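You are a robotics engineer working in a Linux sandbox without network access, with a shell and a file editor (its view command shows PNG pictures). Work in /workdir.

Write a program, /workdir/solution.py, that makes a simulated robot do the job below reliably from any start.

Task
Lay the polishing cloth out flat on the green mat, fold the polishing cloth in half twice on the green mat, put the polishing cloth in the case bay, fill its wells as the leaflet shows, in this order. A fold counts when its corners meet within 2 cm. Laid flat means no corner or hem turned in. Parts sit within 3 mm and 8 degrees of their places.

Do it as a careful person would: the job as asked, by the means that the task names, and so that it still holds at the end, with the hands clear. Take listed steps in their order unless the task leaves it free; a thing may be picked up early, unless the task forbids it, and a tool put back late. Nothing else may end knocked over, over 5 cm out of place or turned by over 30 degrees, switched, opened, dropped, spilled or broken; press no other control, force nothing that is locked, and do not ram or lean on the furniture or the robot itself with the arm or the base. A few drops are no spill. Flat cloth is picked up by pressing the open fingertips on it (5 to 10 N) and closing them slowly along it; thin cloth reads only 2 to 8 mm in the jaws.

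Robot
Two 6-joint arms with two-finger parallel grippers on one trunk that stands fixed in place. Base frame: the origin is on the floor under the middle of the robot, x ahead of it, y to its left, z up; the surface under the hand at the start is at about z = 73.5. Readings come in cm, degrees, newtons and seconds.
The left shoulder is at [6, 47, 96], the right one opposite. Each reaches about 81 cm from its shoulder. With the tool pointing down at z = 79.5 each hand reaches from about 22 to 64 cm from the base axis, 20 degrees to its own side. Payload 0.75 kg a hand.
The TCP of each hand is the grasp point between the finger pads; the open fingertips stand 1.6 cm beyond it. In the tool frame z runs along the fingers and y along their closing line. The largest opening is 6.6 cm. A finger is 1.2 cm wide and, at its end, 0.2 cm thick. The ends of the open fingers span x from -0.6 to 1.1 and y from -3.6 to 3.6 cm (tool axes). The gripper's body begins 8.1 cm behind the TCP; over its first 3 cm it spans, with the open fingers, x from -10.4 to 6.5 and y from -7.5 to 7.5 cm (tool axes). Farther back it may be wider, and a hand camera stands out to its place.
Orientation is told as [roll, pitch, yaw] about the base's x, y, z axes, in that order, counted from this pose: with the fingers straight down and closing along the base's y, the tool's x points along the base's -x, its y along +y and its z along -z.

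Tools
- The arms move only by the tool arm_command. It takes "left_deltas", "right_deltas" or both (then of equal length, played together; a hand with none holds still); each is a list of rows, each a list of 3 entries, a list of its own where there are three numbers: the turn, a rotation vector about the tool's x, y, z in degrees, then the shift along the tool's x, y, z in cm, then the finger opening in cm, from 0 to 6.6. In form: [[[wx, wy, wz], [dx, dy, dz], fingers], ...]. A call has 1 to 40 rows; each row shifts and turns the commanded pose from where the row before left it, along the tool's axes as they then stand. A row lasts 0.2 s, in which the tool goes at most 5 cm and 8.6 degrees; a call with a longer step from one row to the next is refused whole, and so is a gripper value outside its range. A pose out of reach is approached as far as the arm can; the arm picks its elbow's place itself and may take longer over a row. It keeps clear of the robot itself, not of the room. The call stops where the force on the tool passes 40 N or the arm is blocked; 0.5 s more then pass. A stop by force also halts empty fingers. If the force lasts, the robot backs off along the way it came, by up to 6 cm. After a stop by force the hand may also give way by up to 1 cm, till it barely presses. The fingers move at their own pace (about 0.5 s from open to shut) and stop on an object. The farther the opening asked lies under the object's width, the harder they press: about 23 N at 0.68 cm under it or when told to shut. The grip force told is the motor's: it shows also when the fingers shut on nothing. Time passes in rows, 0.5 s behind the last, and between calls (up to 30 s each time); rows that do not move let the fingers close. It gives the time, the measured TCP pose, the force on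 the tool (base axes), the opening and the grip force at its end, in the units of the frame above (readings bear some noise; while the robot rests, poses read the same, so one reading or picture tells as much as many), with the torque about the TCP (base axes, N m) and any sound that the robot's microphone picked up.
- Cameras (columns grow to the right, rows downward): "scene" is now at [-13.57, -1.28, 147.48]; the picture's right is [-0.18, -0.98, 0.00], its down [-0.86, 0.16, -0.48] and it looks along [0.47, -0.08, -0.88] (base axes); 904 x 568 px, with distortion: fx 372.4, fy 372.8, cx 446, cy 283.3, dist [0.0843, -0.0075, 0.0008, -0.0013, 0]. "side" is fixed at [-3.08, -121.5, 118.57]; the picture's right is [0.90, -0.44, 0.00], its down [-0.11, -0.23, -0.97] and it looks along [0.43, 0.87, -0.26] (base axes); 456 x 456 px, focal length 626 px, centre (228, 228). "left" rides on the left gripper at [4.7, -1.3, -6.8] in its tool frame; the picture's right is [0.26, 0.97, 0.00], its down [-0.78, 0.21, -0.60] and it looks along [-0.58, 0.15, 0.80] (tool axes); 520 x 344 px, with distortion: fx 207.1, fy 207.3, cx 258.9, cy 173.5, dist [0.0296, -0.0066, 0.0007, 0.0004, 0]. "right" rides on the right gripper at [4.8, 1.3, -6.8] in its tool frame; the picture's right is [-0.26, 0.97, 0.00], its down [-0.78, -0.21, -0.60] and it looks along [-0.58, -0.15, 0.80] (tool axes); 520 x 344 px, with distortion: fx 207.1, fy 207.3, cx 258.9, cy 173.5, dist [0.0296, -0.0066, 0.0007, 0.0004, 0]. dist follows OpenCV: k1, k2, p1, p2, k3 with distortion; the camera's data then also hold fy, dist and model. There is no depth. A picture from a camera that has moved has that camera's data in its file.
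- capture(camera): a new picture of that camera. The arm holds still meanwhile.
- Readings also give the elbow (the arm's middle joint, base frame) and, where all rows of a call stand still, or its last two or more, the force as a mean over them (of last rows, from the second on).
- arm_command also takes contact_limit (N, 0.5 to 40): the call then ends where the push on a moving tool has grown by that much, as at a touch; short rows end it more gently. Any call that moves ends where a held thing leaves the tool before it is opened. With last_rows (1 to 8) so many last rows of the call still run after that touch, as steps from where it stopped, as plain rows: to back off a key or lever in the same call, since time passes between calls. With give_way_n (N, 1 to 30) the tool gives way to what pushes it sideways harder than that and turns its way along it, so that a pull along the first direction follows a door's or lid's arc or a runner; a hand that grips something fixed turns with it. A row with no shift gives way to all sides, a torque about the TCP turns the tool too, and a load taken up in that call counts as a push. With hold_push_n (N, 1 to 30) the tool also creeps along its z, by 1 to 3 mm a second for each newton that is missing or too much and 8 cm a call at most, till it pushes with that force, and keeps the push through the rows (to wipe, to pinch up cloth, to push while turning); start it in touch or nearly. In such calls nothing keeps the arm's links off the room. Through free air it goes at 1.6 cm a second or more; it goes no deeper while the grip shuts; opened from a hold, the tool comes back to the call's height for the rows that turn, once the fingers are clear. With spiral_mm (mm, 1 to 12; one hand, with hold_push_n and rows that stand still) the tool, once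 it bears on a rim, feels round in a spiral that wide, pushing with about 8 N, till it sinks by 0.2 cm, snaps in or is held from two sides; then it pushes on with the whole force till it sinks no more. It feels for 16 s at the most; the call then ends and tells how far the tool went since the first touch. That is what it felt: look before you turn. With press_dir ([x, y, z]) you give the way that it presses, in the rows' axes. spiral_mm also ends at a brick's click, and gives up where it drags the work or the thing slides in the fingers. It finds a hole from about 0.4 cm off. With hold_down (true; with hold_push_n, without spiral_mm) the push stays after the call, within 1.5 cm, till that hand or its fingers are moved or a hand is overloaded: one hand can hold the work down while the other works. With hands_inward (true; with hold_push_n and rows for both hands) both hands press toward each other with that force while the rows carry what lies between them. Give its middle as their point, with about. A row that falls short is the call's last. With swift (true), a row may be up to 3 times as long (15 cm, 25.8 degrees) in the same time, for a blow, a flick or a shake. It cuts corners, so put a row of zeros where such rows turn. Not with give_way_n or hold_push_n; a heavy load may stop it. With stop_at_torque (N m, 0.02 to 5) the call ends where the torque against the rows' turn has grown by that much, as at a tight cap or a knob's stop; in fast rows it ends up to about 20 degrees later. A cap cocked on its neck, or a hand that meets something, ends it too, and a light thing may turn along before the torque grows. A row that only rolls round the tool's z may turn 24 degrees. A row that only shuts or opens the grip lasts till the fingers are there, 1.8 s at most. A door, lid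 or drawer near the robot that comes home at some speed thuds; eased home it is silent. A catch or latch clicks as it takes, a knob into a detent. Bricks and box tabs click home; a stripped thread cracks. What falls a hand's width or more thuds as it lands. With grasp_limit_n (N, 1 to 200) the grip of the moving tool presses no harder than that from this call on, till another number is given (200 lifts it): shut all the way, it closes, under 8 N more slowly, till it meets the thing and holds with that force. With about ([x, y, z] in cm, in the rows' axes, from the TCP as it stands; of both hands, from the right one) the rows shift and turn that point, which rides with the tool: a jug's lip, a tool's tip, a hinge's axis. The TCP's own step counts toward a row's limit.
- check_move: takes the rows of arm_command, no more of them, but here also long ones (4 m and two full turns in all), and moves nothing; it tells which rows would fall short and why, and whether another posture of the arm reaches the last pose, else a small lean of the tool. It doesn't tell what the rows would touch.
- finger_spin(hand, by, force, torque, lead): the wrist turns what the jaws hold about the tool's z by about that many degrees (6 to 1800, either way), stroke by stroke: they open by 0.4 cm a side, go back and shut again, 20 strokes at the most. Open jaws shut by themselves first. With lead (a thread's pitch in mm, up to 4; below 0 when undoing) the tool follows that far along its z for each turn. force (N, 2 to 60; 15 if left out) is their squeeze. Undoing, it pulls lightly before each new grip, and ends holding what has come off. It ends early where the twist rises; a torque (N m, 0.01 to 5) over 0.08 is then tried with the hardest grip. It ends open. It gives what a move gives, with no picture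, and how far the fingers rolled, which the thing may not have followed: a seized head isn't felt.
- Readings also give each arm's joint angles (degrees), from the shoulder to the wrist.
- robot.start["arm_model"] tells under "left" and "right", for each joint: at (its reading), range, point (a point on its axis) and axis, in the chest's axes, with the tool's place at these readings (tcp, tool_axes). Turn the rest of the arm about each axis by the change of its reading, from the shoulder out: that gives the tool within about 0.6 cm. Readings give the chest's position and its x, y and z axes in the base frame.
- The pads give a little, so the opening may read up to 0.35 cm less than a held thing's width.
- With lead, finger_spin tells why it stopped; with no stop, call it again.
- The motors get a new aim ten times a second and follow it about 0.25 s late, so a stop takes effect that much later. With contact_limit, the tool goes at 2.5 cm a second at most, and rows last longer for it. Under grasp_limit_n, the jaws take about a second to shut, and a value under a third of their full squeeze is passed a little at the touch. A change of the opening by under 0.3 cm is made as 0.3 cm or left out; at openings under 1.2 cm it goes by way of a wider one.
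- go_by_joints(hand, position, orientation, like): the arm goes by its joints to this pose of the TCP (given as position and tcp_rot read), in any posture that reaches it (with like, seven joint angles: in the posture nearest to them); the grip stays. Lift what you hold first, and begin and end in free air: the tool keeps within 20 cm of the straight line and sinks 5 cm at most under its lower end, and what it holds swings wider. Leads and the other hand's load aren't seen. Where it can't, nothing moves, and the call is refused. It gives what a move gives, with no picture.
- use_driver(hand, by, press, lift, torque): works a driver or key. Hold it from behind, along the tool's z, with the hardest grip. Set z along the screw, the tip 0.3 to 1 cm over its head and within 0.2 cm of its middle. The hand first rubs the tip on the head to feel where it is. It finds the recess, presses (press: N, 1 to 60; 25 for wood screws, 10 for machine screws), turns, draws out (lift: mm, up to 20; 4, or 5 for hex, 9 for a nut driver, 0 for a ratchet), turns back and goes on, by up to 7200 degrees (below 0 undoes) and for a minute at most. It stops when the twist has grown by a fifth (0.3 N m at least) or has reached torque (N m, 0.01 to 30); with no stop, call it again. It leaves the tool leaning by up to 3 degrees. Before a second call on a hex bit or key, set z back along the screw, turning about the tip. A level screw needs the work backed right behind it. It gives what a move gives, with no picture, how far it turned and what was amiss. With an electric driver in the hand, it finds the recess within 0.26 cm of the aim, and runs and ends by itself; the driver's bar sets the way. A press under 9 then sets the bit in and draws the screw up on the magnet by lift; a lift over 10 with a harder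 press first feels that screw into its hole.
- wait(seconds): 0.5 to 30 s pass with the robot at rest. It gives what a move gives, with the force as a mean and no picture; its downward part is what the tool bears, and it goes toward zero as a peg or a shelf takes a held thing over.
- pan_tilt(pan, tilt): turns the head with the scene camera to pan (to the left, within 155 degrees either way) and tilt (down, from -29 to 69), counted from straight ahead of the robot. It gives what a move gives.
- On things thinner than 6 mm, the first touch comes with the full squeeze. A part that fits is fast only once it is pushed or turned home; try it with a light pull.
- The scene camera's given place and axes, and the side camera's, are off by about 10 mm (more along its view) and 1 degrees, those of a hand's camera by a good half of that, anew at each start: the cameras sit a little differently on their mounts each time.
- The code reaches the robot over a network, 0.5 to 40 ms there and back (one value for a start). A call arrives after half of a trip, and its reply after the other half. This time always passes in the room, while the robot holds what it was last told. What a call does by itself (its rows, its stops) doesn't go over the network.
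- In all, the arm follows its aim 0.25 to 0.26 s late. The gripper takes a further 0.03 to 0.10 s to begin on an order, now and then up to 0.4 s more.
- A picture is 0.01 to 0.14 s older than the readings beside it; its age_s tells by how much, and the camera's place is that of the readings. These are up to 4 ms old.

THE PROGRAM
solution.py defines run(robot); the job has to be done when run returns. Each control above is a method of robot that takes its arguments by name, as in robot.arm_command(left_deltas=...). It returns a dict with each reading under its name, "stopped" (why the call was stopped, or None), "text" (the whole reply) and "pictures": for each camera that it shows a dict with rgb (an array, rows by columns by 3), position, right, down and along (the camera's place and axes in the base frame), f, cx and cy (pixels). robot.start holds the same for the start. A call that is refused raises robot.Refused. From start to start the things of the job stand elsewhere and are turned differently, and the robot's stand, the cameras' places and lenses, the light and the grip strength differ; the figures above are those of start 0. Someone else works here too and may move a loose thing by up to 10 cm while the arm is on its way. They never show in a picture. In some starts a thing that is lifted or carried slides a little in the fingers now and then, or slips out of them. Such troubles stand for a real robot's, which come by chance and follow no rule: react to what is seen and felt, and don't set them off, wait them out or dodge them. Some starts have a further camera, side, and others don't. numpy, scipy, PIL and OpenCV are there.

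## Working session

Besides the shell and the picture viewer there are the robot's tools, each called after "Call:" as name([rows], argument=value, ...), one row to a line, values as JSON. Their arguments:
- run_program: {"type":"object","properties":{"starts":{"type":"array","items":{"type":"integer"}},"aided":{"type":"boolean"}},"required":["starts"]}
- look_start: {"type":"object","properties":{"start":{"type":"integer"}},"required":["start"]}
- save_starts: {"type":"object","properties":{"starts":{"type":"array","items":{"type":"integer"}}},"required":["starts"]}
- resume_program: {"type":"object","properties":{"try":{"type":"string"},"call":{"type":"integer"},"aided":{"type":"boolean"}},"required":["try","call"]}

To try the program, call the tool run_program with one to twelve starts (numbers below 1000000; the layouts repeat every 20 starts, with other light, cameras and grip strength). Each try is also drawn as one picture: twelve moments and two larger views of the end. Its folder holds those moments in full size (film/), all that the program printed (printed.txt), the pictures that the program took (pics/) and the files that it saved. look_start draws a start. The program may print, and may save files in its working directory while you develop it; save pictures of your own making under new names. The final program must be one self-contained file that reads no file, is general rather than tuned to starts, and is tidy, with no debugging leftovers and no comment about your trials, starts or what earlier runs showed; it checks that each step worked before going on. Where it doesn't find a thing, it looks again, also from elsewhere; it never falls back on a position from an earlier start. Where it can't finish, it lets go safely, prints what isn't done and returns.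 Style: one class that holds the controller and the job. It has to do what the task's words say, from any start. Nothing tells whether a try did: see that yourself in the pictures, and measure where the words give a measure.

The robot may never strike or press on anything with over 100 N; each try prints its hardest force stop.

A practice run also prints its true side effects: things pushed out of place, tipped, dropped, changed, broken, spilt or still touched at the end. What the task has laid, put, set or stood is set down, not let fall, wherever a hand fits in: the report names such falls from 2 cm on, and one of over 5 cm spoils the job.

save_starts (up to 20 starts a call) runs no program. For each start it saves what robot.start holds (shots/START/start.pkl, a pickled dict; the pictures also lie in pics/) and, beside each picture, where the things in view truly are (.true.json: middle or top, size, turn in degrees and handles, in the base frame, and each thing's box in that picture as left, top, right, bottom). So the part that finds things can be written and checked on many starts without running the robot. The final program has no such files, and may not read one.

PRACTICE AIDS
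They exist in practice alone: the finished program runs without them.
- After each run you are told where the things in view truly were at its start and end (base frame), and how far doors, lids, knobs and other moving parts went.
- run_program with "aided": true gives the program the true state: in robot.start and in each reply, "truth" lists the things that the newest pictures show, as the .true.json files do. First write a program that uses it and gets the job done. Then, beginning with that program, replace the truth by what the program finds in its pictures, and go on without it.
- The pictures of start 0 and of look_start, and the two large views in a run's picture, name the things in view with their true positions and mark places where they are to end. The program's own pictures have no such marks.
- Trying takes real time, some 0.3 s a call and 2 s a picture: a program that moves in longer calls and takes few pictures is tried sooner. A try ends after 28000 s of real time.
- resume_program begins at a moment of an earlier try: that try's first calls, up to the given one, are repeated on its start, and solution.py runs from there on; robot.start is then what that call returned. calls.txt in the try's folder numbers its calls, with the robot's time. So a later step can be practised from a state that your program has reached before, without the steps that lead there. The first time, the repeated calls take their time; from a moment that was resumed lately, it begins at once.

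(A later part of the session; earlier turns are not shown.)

```bash
cd /workdir && wc -l src/*.py && cat src/50_fold.py
```

```text
   174 src/00_head.py
   279 src/10_arms.py
   244 src/20_cams.py
   140 src/30_cloth_sight.py
   206 src/40_cloth_hand.py
   351 src/45_flat.py
   328 src/50_fold.py
   316 src/60_parts_sight.py
   184 src/70_parts.py
   108 src/90_job.py
  2330 total

    # --------------------------------------------------------------- folding

    def level_spot(self, hand, point, yaw, least=0, skew=0, margin=2.4):
        """A pose on the mat with level fingertips, or None.

        It leans along its yaw as the reach needs, and turns up to skew away from the shoulder where that helps.
        """
        options = []
        for change in np.arange(0, skew + 1, 10):
            turned = yaw + change * np.sign(wrap(self.bearing(hand, point) - yaw))
            for lean in range(least, 43, 2):
                spot = at_height(point, MAT_Z + 0.1 + 0.49 * np.sin(np.radians(lean))), tool_axes(turned, lean)
                if self.reaches(hand, spot[0] - UP * 1.2, spot[1], margin):
                    if self.clearance(*spot, 4.8) > 0.6:
                        options.append((lean + change, spot))
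                    break
        return min(options, key=lambda option: option[0])[1] if options else None

    def look_placed(self, hand):
        """A hand's picture, with the arm's error learnt anew from the mat's edges in it."""
        camera = self.look(hand)
        change, seen = self.fit_camera(camera, self.mat_edges(), (12, 5, 2), vec(0.5, 0.5, 0.4, 1.5, 1.5, 1.5))
        if np.sort(seen.reshape(4, -1).sum(1))[1] >= 5:
            self.note_arm_error(hand, camera["read"], self.pose_behind(self.moved(camera, change)))
        return self.mounted(camera, self.true_pose(hand, *camera["read"]))

    def edge_middle(self, camera, middle, inward):
        """The middle of a full-length edge of the cloth, as this camera shows it near middle; or None.

        What the edge lacks of its length lies in waves, most of them in its far half.
        """
        outline = self.cloth_outline(camera)
        if outline is None:
            return None
        along = np.cross(UP, inward)
        along *= np.sign(along[0])
        u, v = ((outline[0][outline[1]] - middle) @ axis for axis in (along, inward))
        near = v[(abs(u) < 3) & (abs(v) < 3)]
        if len(near) < 8:
            return None
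        v = v - np.median(near)
        ends = [u[(abs(u - end * CLOTH / 2) < 3) & (v > 1.2) & (v < 4.5)] for end in (1, -1)]
        if min(len(end) for end in ends) < 6:
            return None
        far, close = (np.median(end) for end in ends)
        self.trace("edge %.2f" % (far - close), [])
        slack = max(0, CLOTH + 0.2 - (far - close))
        return middle + along * ((far + close) / 2 + slack * 0.3) + inward * np.median(near)

    def ridge_stations(self, centre, across, span, height, least=0):
        """Both hands facing each other on a ridge that runs from right to left with the heading across."""
        return {h: self.held_station(h, at_height(centre + toward(across) * SIDE[h] * span / 2, MAT_Z + height),
                                     across + 90 + 90 * SIDE[h], least) for h in HANDS}

    def edge_near(self, camera, point, inward):
        """The point moved along inward onto the cloth's edge, as this camera shows it; or None."""
        outline = self.cloth_outline(camera, point)
        if outline is None:
            return None
        u, v = ((outline[0][outline[1]] - point) @ axis for axis in (np.cross(UP, inward), inward))
        near = v[(abs(u) < 3) & (abs(v) < 2.5)]
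        return point + inward * np.median(near) if len(near) >= 8 else None

    def take_sides(self, sight):
        """Pinch the flat cloth at the middles of its side hems; True if both hold."""
        middles = {h: (self.box_corner(sight, 45 * SIDE[h])["tip"] + self.box_corner(sight, 135 * SIDE[h])["tip"]) / 2
                   for h in HANDS}
        inward = {h: unit(middles[OTHER[h]] - middles[h]) for h in HANDS}
        for force in (15, 17):
            self.approach({h: (p + UP * 14, self.leaning(h, p + UP * 14, heading(inward[h]))) for h, p in middles.items()}, OPEN)
            spots = {}
            for h in middles:
                middle = self.edge_middle(self.look_placed(h), middles[h], inward[h])
                middle = middles[h] if middle is None else middle
                spots[h] = self.level_spot(h, middle + inward[h] * 1.2, heading(inward[h]) - 13, 0, 30)
                self.grip_turn[h] = 0
            if None in spots.values():
                return False
            self.approach({h: (point + UP * 4, axes) for h, (point, axes) in spots.items()}, 4.8)
            if self.pinch(spots, force):
                return True
            middles = {h: middles[h] for h in HANDS if not self.holds(h)}
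        return False

    def slant(self):
        """The heading of the first fold that brings both corners of the strip's near end within easy reach."""
        return np.clip(65 - 0.8 * self.mat[1], 50, 66)

    def fold_once(self, sight):
        """Lift the flat cloth by the middles of its side hems and lay it down doubled; True if it was laid."""
        if not self.take_sides(sight):
            return False
        left, right = (self.pose(h)[0] for h in HANDS)
        span, centre, across, slant = self.hand_gap(), (left + right) / 2, left - right, self.slant()
        end = (vec(max(self.mat[0] - 17.8, 29.5), self.mat[1] + 17.8, MAT_Z) + toward(slant) * vec(1, -1, 0) * CLOTH / 2
               + toward(slant - 90) * 1.7)

        def ridge(back, height, span):
            return self.ridge_stations(end + toward(slant - 90) * back, slant, span, height, 20 * (back > 0))

        if not self.carry([self.ridge_stations(centre, heading(across), span, z) for z in (8, 17)] + [ridge(13, 17, span)], 1.7):
            return False
        span = self.draw_taut(lambda span: ridge(13, 17, span), span, span + 6, 1.9)
        if not (self.holds_all() and self.carry([ridge(*at, span) for at in ((18.5, 15.5), (11, 8.3), (5, 3.5), (0, 1))], 3.5)):
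            return False
        self.trace("laid", HANDS)
        self.let_go(*HANDS)
        return True

    INSET, ACROSS, SHORT, SOLO = 1.1, 0.6, 0, False

    def strip_spots(self, corners, insets):
        """Spots for pinching the strip's corners, both from outside and clear of each other; or None."""
        options = {h: [option for option in self.corner_options(h, corners[h], insets[h], skew, tilts, 1.7)
                       if abs(wrap(yaw_of(option[1][1]) - corners[h]["yaw"] - skew)) < most]
                   for h, tilts, skew, most in (("left", (0, 8, 16, 24, 32), -40, 41), ("right", (0, 8), 0, 31))}
        pairs = sorted(product(options["left"], options["right"]), key=lambda pair: pair[0][0] + 4 * pair[1][0])
        return next(({"left": a, "right": b} for (_, a), (_, b) in pairs if self.hands_apart(a, b) > 2.2), None)

    def layer_left(self, corner):
        """Whether the right hand's camera shows cloth still lying where the corner was lifted from."""
        camera = self.look("right")
        patch = corner["tip"] + (grid(0.6, 0.4, 0.2) + vec(1.2, 0, 0)) @ turn(UP * corner["yaw"]).T
        rgb = self.sample(camera["rgb"], self.project(camera, patch)[None])
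        share = np.mean(self.chroma(rgb)[0] > 0.06)
        self.trace("R left %.2f" % share, [])
        return share > 0.3

    def take_hems(self, corner, axes):
        """Pinch both hem corners at the strip's end with the right hand; gives the place, or None if one stays behind."""
        point = corner["tip"]
        for _ in range(4):
            self.approach({"right": (at_height(point, MAT_Z + 4.5), axes)}, OPEN)
            corner = self.corner_from_hand("right", corner, MAT_Z + 0.3) or corner
            point = at_height(corner["tip"] + toward(corner["yaw"]) * (self.INSET + min(0.5, lean_of(axes) / 30)), MAT_Z)
            self.approach({"right": (point + UP * 4, axes)}, 5)
            if self.pinch({"right": (point, axes)}, 14, 0.25):
                self.move("right", point + UP * 4.5 + toward(self.slant()) * 3, step=1.5)
                missed = self.layer_left(corner)
                self.move("right", point + UP * (0.8 if missed else 2), step=1.2)
                if not missed:
                    return point
                self.let_go("right", opening=3.6)
        return None

    def take_ridge(self, corner, axes):
        """Pinch the end of the strip's fold with the left hand, right on its edge so that both layers hang alike."""
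        point, along = corner["tip"], toward(self.slant())
        self.approach({"left": (at_height(point, MAT_Z + 9) + vec(0, 8, 0), axes)}, OPEN)
        for more in (0, 0.3, 0.6, 0.9):
            self.play(self.route([{"left": (at_height(point, MAT_Z + 4.5), axes, OPEN)}] * 2, 2.5))
            corner = self.corner_from_hand("left", corner, MAT_Z + 0.6) or corner
            point = at_height(corner["tip"] + along * 1.3 + np.cross(along, UP) * (self.ACROSS + more), MAT_Z + 0.2)
            self.trace("R fold corner %s at %s" % ((corner["tip"] - self.mat)[:2].round(1), (point - self.mat)[:2].round(1)), [])
            self.play(self.route([{"left": (point + UP * 4, axes, 5.4)}] * 2))
            if self.SOLO or self.pinch({"left": (point, axes)}, 14, 0.25):
                return point
        return None

    def take_strip(self, sight):
        """Pinch the once folded cloth's near end at its hems and its fold; gives how far apart the hands are, or None."""
        corners = {h: self.box_corner(sight, self.slant() + 180 - 45 * SIDE[h]) for h in HANDS}
        spots = self.strip_spots(corners, {"left": 1.2, "right": self.INSET})
        if spots is None:
            return None
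        self.trace("R spots %s scene fold %s" % (["%.0f/%.0f" % (wrap(yaw_of(a) - corners[h]["yaw"]), lean_of(a)) for h, (_, a) in spots.items()], (corners["left"]["tip"] - self.mat)[:2].round(1)), [])
        right = self.take_hems(corners["right"], spots["right"][1])
        left = None if right is None else self.take_ridge(corners["left"], spots["left"][1])
        return None if left is None else norm(left - right)

    def tail_corners(self, camera, told):
        """The corners that a camera shows near those told as {hand: corner}, as far as it shows them."""
        found = {}
        for h, corner in told.items():
            def unlike(other):
                return norm(other["tip"] - corner["tip"]) / 3.5 + abs(wrap(other["yaw"] - corner["yaw"])) / 40

            outline = self.cloth_outline(camera, corner["tip"])
            best = min(self.corners_of(outline) if outline else [], key=unlike, default=None)
            if best and unlike(best) < 2:
                found[h] = best
                self.trace("tail %s %s %s %.1f y%.0f a%.0f b%.1f" % (camera["name"], h, best["tip"] - self.mat, unlike(best), best["yaw"], best["angle"], best["blunt"]), [])
        return found

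    def tilted(self, hand, point, axes):
        """The pose with these axes, leaning as little away from the shoulder or toward it as the reach needs; or None."""
        margin = np.clip(point[2] - MAT_Z - 2, 2.4, 4)
        options = (turn(toward(self.bearing(hand, point) - 90) * lean) @ axes for lean in sorted(range(-24, 61, 2), key=abs))
        return next(((point, axes) for axes in options if self.reaches(hand, point, axes, margin)), None)

    def end_poses(self, grip, point, way):
        """Both hands holding the strip's end across the heading way, the right one at point; None if out of reach.

        The left hand leans toward the right one, so that their bodies pass each other.
        """
        span, axes = grip
        right = self.tilted("right", point, turn(UP * way) @ axes)
        for yaw, lean in ((-110, 35), (-112, 40), (-100, 40), (-90, 42), (-80, 45), (-70, 50)):
            left = self.tilted("left", point + toward(way + 90) * span, tool_axes(way + yaw, lean))
            if left and right and self.hands_apart(left, right) > 1.5:
                return {"left": left, "right": right}
        return None

    def carry_end(self, grip, places, step=2.5):
        """Take the strip's end through places, each (the right hand's point, way); False if that fails."""
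        here = self.aim("right")[0]
        places = [np.r_[here, heading(self.aim("left")[0] - here) - 90]] + [np.r_[point, way] for point, way in places]
        marks = [mark for a, b in zip(places, places[1:])
                 for mark in np.linspace(a, b, int(norm((b - a) * vec(1, 1, 1, 0.3)) / step) + 2)[1:]]
        poses = [self.end_poses(grip, mark[:3], mark[3]) for mark in marks]
        return (None not in poses and self.play(self.route([{h: pose[h] + (None,) for h in HANDS} for pose in poses], 4.95))
                and (self.holds_all() or self.SOLO))

    def fold_again(self, sight):
        """Hang the once folded cloth up by one end, draw its tail over the table's edge and lay the held end back on it.

        So it is the free tail that turns over, and the pinched corners come to lie as they were taken.
        """
        span = self.take_strip(sight)
        if span is None:
            return False
        (left, _), (right, axes) = map(self.aim, HANDS)
        taken = heading(left - right) - 90
        grip = span, turn(-UP * taken) @ axes

        def path(start, way, *places):
            return [(at_height(start + toward(way) * ahead, MAT_Z + height), way) for ahead, height in places]

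        def room(start):
            poses = [self.end_poses(grip, *place) for place in path(start, 0, (0, 1), (10, 6), *laying)]
            parts = [start[1] - foot[1] - 4.5 for foot, _ in self.places.values()]
            return -1 if None in poses else min(2.5, *parts, *(self.clearance(*pose["right"], 3) for pose in poses))

        near = max(self.mat[0] - 16.5, 29)
        brink = self.mat[0] - TABLE_EDGE - 4 - near
        laying = (brink + 8, 33), (brink, 33), (brink, 21), (brink + 12, 11), (14, 11), (22, 12.5), (21, 6.5)
        start = max((vec(near, max(self.mat[1] - 15.5, -9) + shift, MAT_Z) for shift in range(9)), key=room)
        self.trace("R start %s span %.1f" % ((start - self.mat)[:2].round(1), span), [])
        self.play(self.route([{h: (self.aim(h)[0] + UP * 7, self.aim(h)[1], None) for h in HANDS}], 2.5))
        self.carry_end(grip, path(right, taken * 0.6, (-2, 19)))
        if not (self.carry_end(grip, path(start, 0, *laying[:2])) and self.grip({h: [self.opening[h]] * 4 for h in HANDS})):
            return False
        self.peek("hung")
        if not self.carry_end(grip, path(start, 0, *laying[2:]), 2):
            return False
        corners = self.tail_corners(self.look("scene"), {h: {"tip": start + vec(0, 6.8 + 7.6 * SIDE[h], 0),
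                                                             "yaw": -45 * SIDE[h]} for h in HANDS})
        self.peek("tail")
        if "right" not in corners:
            return False
        way = heading(corners["left"]["tip"] - corners["right"]["tip"]) - 90 if "left" in corners else corners["right"]["yaw"] - 45
        inset = toward(way + 45) * self.INSET + toward(way) * self.SHORT
        if not self.carry_end(grip, path(corners["right"]["tip"] + inset, way, (13, 7.5), (6, 5.5), (2.2, 4.2)), 2):
            return False
        self.grip({h: [self.opening[h]] for h in HANDS})
        corners.update(self.tail_corners(self.look_placed("right"), {"right": corners["right"]}))
        self.peek("over")
        for place in path(corners["right"]["tip"] + inset, way, (1, 2.6), (0.2, 1.5), (0, 1), (0, 0.7)):
            poses = self.end_poses(grip, *place)
            if poses is None:
                return False
            self.steer(poses)
        self.trace("laid off %s" % [(self.pose(h)[0] - poses[h][0]).round(2) for h in HANDS], HANDS)
        self.peek("laid")
        self.let_go(*HANDS, opening=3)
        self.peek("free")
        self.fold_heading = way
        return True

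    def take_fold(self, sight, bite):
        """Pinch the folded cloth bite deep at the middle of its last fold; gives (that middle, inward), or None.

        One fingertip pins the layers while the other, a little lower, sweeps the fold up against it.
        """
        ends = [self.box_corner(sight, self.fold_heading + way)["tip"] for way in (45, -45)]
        middle, yaw = (ends[0] + ends[1]) / 2, heading(ends[0] - ends[1])
        inward = toward(yaw + 90)
        spot = self.level_spot("right", middle, yaw, 0, 10)
        if spot is None:
            return None
        self.approach({"right": (middle + UP * 7, spot[1])}, OPEN)
        middle = self.edge_near(self.look_placed("right"), middle, inward)
        spot = None if middle is None else self.level_spot("right", middle + inward * (bite - 2.3), yaw, 0, 10)
        if spot is None:
            return None
        point, axes = spot[0], turn(toward(yaw) * self.ROLL) @ spot[1]
        self.approach({"right": (point + UP * 4.5, axes)}, 4.6)
        self.touch_down({"right": (point, axes)}, 11)
        self.trace("down off %s" % (self.pose("right")[0] - point).round(2), ["right"])
        self.peek("sweep")
        aimed, turned = self.aim("right")
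        sweep = [{"right": (aimed + inward * (4.6 - gap) / 2, turned, gap)} for gap in (3.8, 3, 2.2, 1.4, 0, 0)]
        self.play(self.route(sweep))
        self.peek("swept")
        self.move("right", point + inward * 2.3 + UP * 3, axes, 0, 0.8, 1)
        self.trace("pinch", ["right"])
        self.peek("raised")
        if not self.holds("right"):
            return None
        self.grip_turn["right"] = yaw_of(axes) - heading(inward)
        return middle, inward

    ROLL = 4

    def stow_cloth(self, sight, bite):
        """Pinch the folded cloth's last fold and draw it over the case's rim into the bay."""
        if not (self.survey() and self.place_by_case()):
            return False
        hand, case_error = "right", self.arm_errors["right"][-1]
        taken = self.take_fold(sight, bite)
        if taken is None:
            return False
        self.arm_errors[hand].append(case_error)
        tail, stations = taken[0] + taken[1] * 11, []
        for x, y, z in ((4.5, 14, 4.5), (3.5, 7, 4.5), (1.8, 0, 4.5), (1.2, -4, 3), (1, -6.8, 2)):
            point = at_height(self.bay() + vec(x, y, 0), MAT_Z + z)
            while self.leaning(hand, point - UP, None) is None or lean_of(self.leaning(hand, point - UP, None)) > 40:
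                point = point - toward(self.bearing(hand, point)) * 0.5
            tail = point + unit(at_height(tail - point, 0)) * 11
            stations.append({hand: self.held_station(hand, point, heading(tail - point))})
        if not self.carry(stations, 1.5):
            return False
        self.steer({hand: (point, self.aim(hand)[1])})
        self.trace("laid", [hand])
        self.let_go(hand, opening=3)
        self.fold_heading = -90
        return True
```

```bash
cd /workdir && cat src/00_head.py src/90_job.py && cat tmp/exp_i.py
```

```text
"""Lay out and fold a polishing cloth, put it in its case and fill the case's wells.

Lengths are in cm and angles in degrees, in the robot's base frame. A pose is
(point, axes) of the middle between the fingertips, where it truly is.
"""
import re
from itertools import permutations, product, takewhile

import cv2
import numpy as np
from scipy.optimize import least_squares
from scipy.spatial.transform import Rotation

HANDS = ("left", "right")
SIDE = {"left": 1, "right": -1}
OTHER = {"left": "right", "right": "left"}
UP = np.array([0.0, 0.0, 1.0])
TOOL_DOWN = np.diag([-1.0, 1.0, -1.0])
TIP = np.array([0.4, 0.0, 1.6])     # the fingertips, from the TCP in tool axes
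UPPER_ARM, FOREARM, HAND = 30.6, 30.0, 20.0
TRUNK_X = 23.5                      # near the table the hands keep this far ahead of the robot's middle
OPEN = 6.6
BODY = np.array([                   # boxes round the gripper, in tool axes from the fingertips
    [[-3.4, -7.5, -10.1], [2.6, 7.5, -6.6]],
    [[-10.8, -2.5, -14.6], [2.6, 2.5, -9.7]],
    [[2.6, -3.5, -11.0], [6.3, 3.5, -7.9]],
    [[-4.5, -4.5, -23.0], [4.5, 4.5, -10.0]]])
BODY_CORNERS = np.array([[box[i, 0], box[j, 1], box[k, 2]] for box in BODY for i, j, k in np.ndindex(2, 2, 2)])

TABLE_Z = 73.5
MAT_Z = 73.7
TRAVEL_Z = 88.0                     # fingertips at this height clear all that stands on the table
TABLE_EDGE, TABLE_END = 24.0, 38.0  # from the mat's middle toward the robot, and to the left
MAT = 37.0                          # side of the green mat
CLOTH = 30.0                        # side of the cloth
INSET, TIP_INSET = 1.1, 0.65        # how far from its tip a corner is pinched: to drag, and to hang a hem flat
ROUNDS = 12                         # how often the cloth is laid out and folded at the most
LAYINGS = 30                        # how often it is taken up in one round to get it flat
CASE_Z = 75.7                       # top of the case's block of wells
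FLOOR_Z = 73.9                      # floor of the wells and the bay
WELL_DEPTH = 1.68                   # below the chamfer
BAY = np.array([0.0, 5.0, 0.0])     # the bay's middle, in the case's axes

# The parts in the leaflet's order. well: x, y and radius in the case's axes; grip: the fingertips' height
# over the foot; bands: (bottom, top, radius, colour) from the foot up; rings: (height, radius, half the arc)
# of the edges that the camera of the holding hand sees.
PARTS = {
    "dust blower": {
        "well": (7.2, -12.1, 1.27), "grip": 3.5,
        "bands": ((0, 3.4, 1.2, "red"), (3.4, 5.7, 1.8, "red"), (5.7, 8.8, 0.3, None))},
    "lens spray": {
        "well": (7.2, -7.1, 1.47), "grip": 3.6,
        "bands": ((0, 2.8, 1.4, None), (2.8, 6.4, 1.4, "cool"), (6.4, 8.8, 0.9, "blue")),
        "rings": ((0, 1.4, 70), (2.37, 1.41, 70), (5.0, 1.41, 60), (6.26, 0.94, 80), (8.8, 0.8, 180))},
    "dusting brush": {
        "well": (1.82, -12.1, 1.02), "grip": 2.8,
        "bands": ((0, 4.0, 0.95, "dark"), (4.0, 5.3, 0.8, None), (5.3, 7.2, 0.95, "brown")),
        "rings": ((0, 0.95, 70), (4.1, 0.8, 70), (5.3, 0.74, 70), (7.2, 0.68, 180))},
    "swab tube": {
        "well": (1.82, -7.1, 1.17), "grip": 4.2,
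        "bands": ((0, 2.2, 1.1, None), (2.2, 4.9, 1.1, "dark"), (4.9, 6.5, 1.1, None), (6.5, 7.6, 1.15, "yellow")),
        "rings": ((0, 1.1, 70), (2.53, 1.11, 70), (5.1, 1.11, 60), (6.35, 1.16, 60), (7.55, 1.17, 180))},
    "grease pot": {
        "well": (-2.58, -9.6, 1.88), "grip": 2.1,
        "bands": ((0, 2.6, 1.78, None), (2.6, 3.6, 1.85, "slate")),
        "rings": ((0, 1.8, 60), (2.6, 1.86, 60), (3.6, 1.85, 180))},
    "green filter": {
        "well": (-7.2, -12.1, 1.69), "grip": 1.9,
        "bands": ((0, 3.2, 1.6, "green"),), "rings": ((0, 1.6, 60), (3.2, 1.6, 180))},
    "red filter": {
        "well": (-7.2, -7.1, 1.69), "grip": 1.9,
        "bands": ((0, 3.2, 1.6, "red"),), "rings": ((0, 1.6, 60), (3.2, 1.6, 180))}}

BLOWER = (  # the outlines of the held dust blower's stem, bulb and nozzle, as (height, radius)
    ((0, 1.21), (0.05, 1.26), (2.5, 1.26)),
    ((2.5, 1.36), (3.2, 1.76), (4.2, 1.94), (5.2, 1.78), (5.7, 1.48), (6.2, 1.13), (7, 0.35)),
    ((7, 0.32), (8.68, 0.32), (8.8, 0.2)))
BULB, SQUEEZE = 4.4, 0.835          # the height of the bulb's middle, and how much narrower the pads make it

STEPS = ["lay the cloth flat", "fold it twice", "put it in the bay"] + ["seat the " + name for name in PARTS]


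def vec(*values):
    return np.array(values, float)


def norm(v):
    return np.linalg.norm(v, axis=-1)


def unit(v):
    return v / np.maximum(norm(v), 1e-9)[..., None]


def turn(rotvec):
    return Rotation.from_rotvec(rotvec, degrees=True).as_matrix()


def rotvec(matrix):
    return Rotation.from_matrix(matrix).as_rotvec(degrees=True)


def heading(v):
    return np.degrees(np.arctan2(v[1], v[0]))


def toward(angle):
    return vec(np.cos(np.radians(angle)), np.sin(np.radians(angle)), 0)


def wrap(angle, period=360.0):
    return (angle + period / 2) % period - period / 2


def above(value, limit, width):
    """A soft test: 0 well under the limit, 1 well over it."""
    return np.clip((value - limit) / width + 0.5, 0, 1)


def at_height(point, z):
    return vec(point[0], point[1], z)


def grid(half_x, half_y, step):
    """Level offsets round the origin."""
    x, y = np.meshgrid(*(np.arange(-half, half + step / 2, step) for half in (half_x, half_y)))
    return np.stack([x.ravel(), y.ravel(), np.zeros(x.size)], -1)


def yaw_of(axes):
    """The yaw of a tool once it is stood upright the shortest way."""
    upright = turn(unit(np.cross(axes[:, 2], -UP)) * lean_of(axes)) @ axes
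    return heading(-upright[:, 0])


def lean_of(axes):
    return np.degrees(np.arccos(np.clip(-axes[2, 2], -1, 1)))


def tool_axes(yaw, lean=0.0):
    """Fingers down, leaning forward along yaw, closing level and across it."""
    return turn(UP * yaw) @ turn(vec(0, -lean, 0)) @ TOOL_DOWN


class Job:
    """The controller and the job."""

    def __init__(self, robot):
        self.robot = robot
        self.reading = robot.start
        self.shoulder = {h: np.add(robot.start["arm_model"][h]["point"][1], robot.start["chest position"])
                         for h in HANDS}
        self.command = {h: self.read_tcp(h) for h in HANDS}
        self.opening = {h: OPEN for h in HANDS}
        self.arm_errors = {h: [] for h in HANDS}
        self.told_mount, self.mount = {}, {}
        for h in HANDS:
            camera = self.camera_of(robot.start["pictures"][h])
            point, axes = self.command[h]
            self.told_mount[h] = (axes.T @ (camera["at"] - point) - TIP, axes.T @ camera["axes"])
            self.mount[h] = self.told_mount[h]
        self.gains = {name: np.ones(3) for name in HANDS + ("scene",)}
        self.head_error, self.gaze, self.glancing = np.zeros(6), None, False
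        self.mat, self.mat_axes = None, np.eye(3)
        self.grip_turn = {h: 0 for h in HANDS}
        self.grip_doubt = {h: np.inf for h in HANDS}
        self.let_go_at, self.tried = [], []
        self.line, self.fold_heading, self.lenience = None, 0, 0
        self.held, self.lean = None, 0
        self.case, self.case_axes = None, np.eye(3)
        self.places = {}
        self.seated = []
        self.done = []


    # ---------------------------------------------------------------- the job

    def is_strip(self, sight):
        """Whether the once folded cloth has the outline that it has where its corners meet."""
        width, length = sight["sides"]
        return (435 - 7 * self.lenience < sight["area"] < 456 + 4 * self.lenience
                and width < 15.75 + self.lenience / 4 and 29 < length < 31.2)

    def is_square(self, sight):
        """Whether the twice folded cloth lies on the mat with the outline that it has where its corners meet."""
        return (abs(sight["area"] - 227) < 16 + 3 * self.lenience and sight["sides"][1] < 16.2 + self.lenience / 4
                and self.overhang(sight) < 2)

    def is_in_bay(self, sight):
        if self.overhang(sight) < 2 or not self.survey():
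            return False
        local = (sight["outline"] - self.bay()) @ self.case_axes
        self.trace("R in bay: area %.0f from %s to %s" % (sight["area"], local.min(0)[:2], local.max(0)[:2]), [])
        return sight["area"] > 120 and np.percentile(np.abs(local[:, :2]).max(1), 90) < 10.4

    def corners_meet(self):
        """Whether a close look into the bay shows one square corner at the cloth's open end, and no layer set back."""
        point = self.in_case(0, 4, FLOOR_Z + 16)
        axes = self.leaning("right", point, 60)
        if axes is None:
            return False
        self.approach({"right": (point, axes)}, OPEN)
        camera = self.look("right")
        outline = self.cloth_outline(camera, self.bay(), FLOOR_Z + 0.4)
        if outline is None:
            return False
        sight = self.sight_of(outline)
        corner = self.box_corner(sight, 45)
        step = self.layer_step(camera, sight["outline"], 90 + wrap(heading(sight["box"][1] - sight["box"][0]), 90))
        self.trace("R neat? step %.2f angle %.0f blunt %.1f sides %s" % (step, corner["angle"], corner["blunt"], np.round(sight["sides"], 1)), [])
        self.last_camera = camera
        return step < 0.85 and corner["angle"] < 98 and corner["blunt"] < 0.8 and sight["sides"][1] < 16.5

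    def attempt(self, step, *arguments):
        """Do one step with the cloth, lay down what is still held and look at the outcome."""
        step(*arguments)
        self.put_down()
        return self.see_cloth()

    def fold_and_stow(self, sight):
        """Go on from the flat cloth for as long as each step comes out right; gives the last sight of it."""
        self.fold_heading = -90
        sight = self.attempt(self.fold_once, sight)
        if sight and self.is_strip(sight):
            sight = self.attempt(self.fold_again, sight)
        for bite in (2.0, 2.4, 2.8):
            if sight and self.is_square(sight):
                sight = self.attempt(self.stow_cloth, sight, bite)
        return sight

    def do_cloth(self):
        """Lay the cloth flat, fold it twice and stow it; a fold that is amiss is opened and made anew."""
        sight = None
        for count in range(ROUNDS):
            self.lenience = min(count // 2, 3)
            sight = self.lay_flat(self.unfold(sight) if sight else 0)
            self.done = STEPS[:1] if sight else []
            sight = sight and self.fold_and_stow(sight)
            if sight is None:
                return False
            if self.is_in_bay(sight):
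                self.done.append(STEPS[2])
                if self.corners_meet():
                    self.done.append(STEPS[1])
                    break
        return STEPS[2] in self.done

    def fill_well(self, name):
        """Take a part to its well and see that it stands in it; what goes wrong is tried again."""
        home, crooked = None, None
        for _ in range(6):
            if not (self.survey(crooked=crooked) and (name in self.places or self.look_round(name))):
                continue
            home = self.places[name][0] if home is None else home
            try:
                if self.take_part(name) and self.insert_part(name):
                    self.seated.append(name)
                    if not self.stands_crooked(name):
                        return True
                    crooked = self.seated.pop()
            finally:
                if self.held:
                    self.stand_back(name, home)
        return False

    def work(self):
        """Do the steps in their order, up to the first one that cannot be done."""
        self.park()
        if self.calibrate_head() and all(map(self.calibrate_arm, HANDS)) and self.survey() and self.do_cloth():
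            self.done += ["seat the " + name for name in takewhile(self.fill_well, PARTS)]

    def run(self):
        """Do the job; however it ends, let go, draw the hands back and tell what is not done."""
        try:
            self.work()
        except self.robot.Refused as refusal:
            print("The robot refused a call:", refusal)
        finally:
            self.put_down()
            self.park()
            missing = [step for step in STEPS if step not in self.done]
            print("Not done: " + "; ".join(missing) if missing else "All steps are done.")
exec(open('/workdir/tmp/exp_d.py').read().split('class Y')[0])
VAR={}
class Z(X):
    LIMIT=215
    def pairs(s):
        c=truth(s); return None if c is None else (c-s.mat)[s.order]
    def trace(s,tag,hands):
        if tag=='pinch' and getattr(s,'inF2',0): print('R p',*['%s%.2f'%(h[0],s.reading[h+'_opening']) for h in hands])
        super().trace(tag,hands)
    def layer_left(s,corner):
        hand='right'; s.grip({hand:[0]}); op=s.reading[hand+'_opening']; r=super().layer_left(corner); save_pic(s,s.look(hand),'left%d'%s.robot.n); s.shot(hand,'%d pinch %.2f'%(START,op),half=150)
        c=s.pairs(); p=s.pose(hand)[0]-s.mat
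        ok=c is None or "mock" in os.getcwd() or (c[:2,2].min()>p[2]-2 and norm(c[:2]-p).max()<3.2)
        print('R both',ok,'%.2f'%op); print('held',None if c is None else (c[:2]-p).round(1).tolist()); return not ok
    def take_ridge(s,*a):
        r=super().take_ridge(*a); s.shot('left','%d L %.2f'%(START,s.reading['left_opening']),half=110); return r
    def peek(s,tag):
        if tag in('sweep','swept','raised'): s.shot('right','%d %s %.2f'%(START,tag,s.reading['right_opening']),half=110)
        if tag=='raised': print('TRUE raised',s.pairs().round(2).tolist())
        if tag in('hung','tail','over','laid','free'):
            if tag in('over','laid','free'): s.shot('right','%d %s %.2f'%(START,tag,s.reading['right_opening']),half=150)
            if tag=='hung': s.side('hung%d'%s.k)
            if tag in('tail','laid'): s.snap(tag); c=s.corners(); c=None if c is None else (c-s.mat)[s.order]
            else: c=s.pairs()
            print('TRUE',tag,None if c is None else c.round(2).tolist(),(s.pose('right')[0]-s.mat).round(2),s.reading['right_opening'])
            if tag=='tail' and c is not None: print('R tail',(c[3]-c[2]).round(1),'held %.1f'%norm(c[0]-c[1]))
    def do_cloth(s):
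        s.ACROSS,s.SOLO=VAR.get(START,(0.6,False))
        sight=s.lay_flat(0); s.LIMIT=1e9; s.fold_heading=-90; sight=s.attempt(s.fold_once,sight); s.inF2=1
        c=s.corners(); o=np.argsort(c[:,1]); s.order=np.r_[o[:2][np.argsort(c[o[:2],2])],o[2:][np.argsort(c[o[2:],2])]]; print('TRUE strip',(c-s.mat)[s.order].round(2).tolist())
        print('R var',s.ACROSS,s.SOLO,'gaps %.1f %.1f'%(norm(c[o[0]]-c[o[1]]),norm(c[o[2]]-c[o[3]])))
        if 415<sight['area']<465: sight=s.attempt(s.fold_again,sight); print('TRUE end',(s.corners()-s.mat)[s.order].round(2).tolist())
        s.inF2=0
        if 190<sight['area']<275: sight=s.attempt(s.stow_cloth,sight,2.2); print('TRUE bay',(s.corners()-s.mat)[s.order].round(2).tolist()); s.is_in_bay(sight) and s.corners_meet()
        return False
def run(robot):
    s=Dev(robot); s.__class__=Z
    try: s.work()
    except Timeout: print('R timeout')
    except Exception: print(traceback.format_exc())
    finally: s.held=None; s.look_away()
for i,k in enumerate([760,762,764,766,767,770,771,773,776,777,778,779]): VAR[k]=((0.3,0.8)[i%2],i in (3,8))
```

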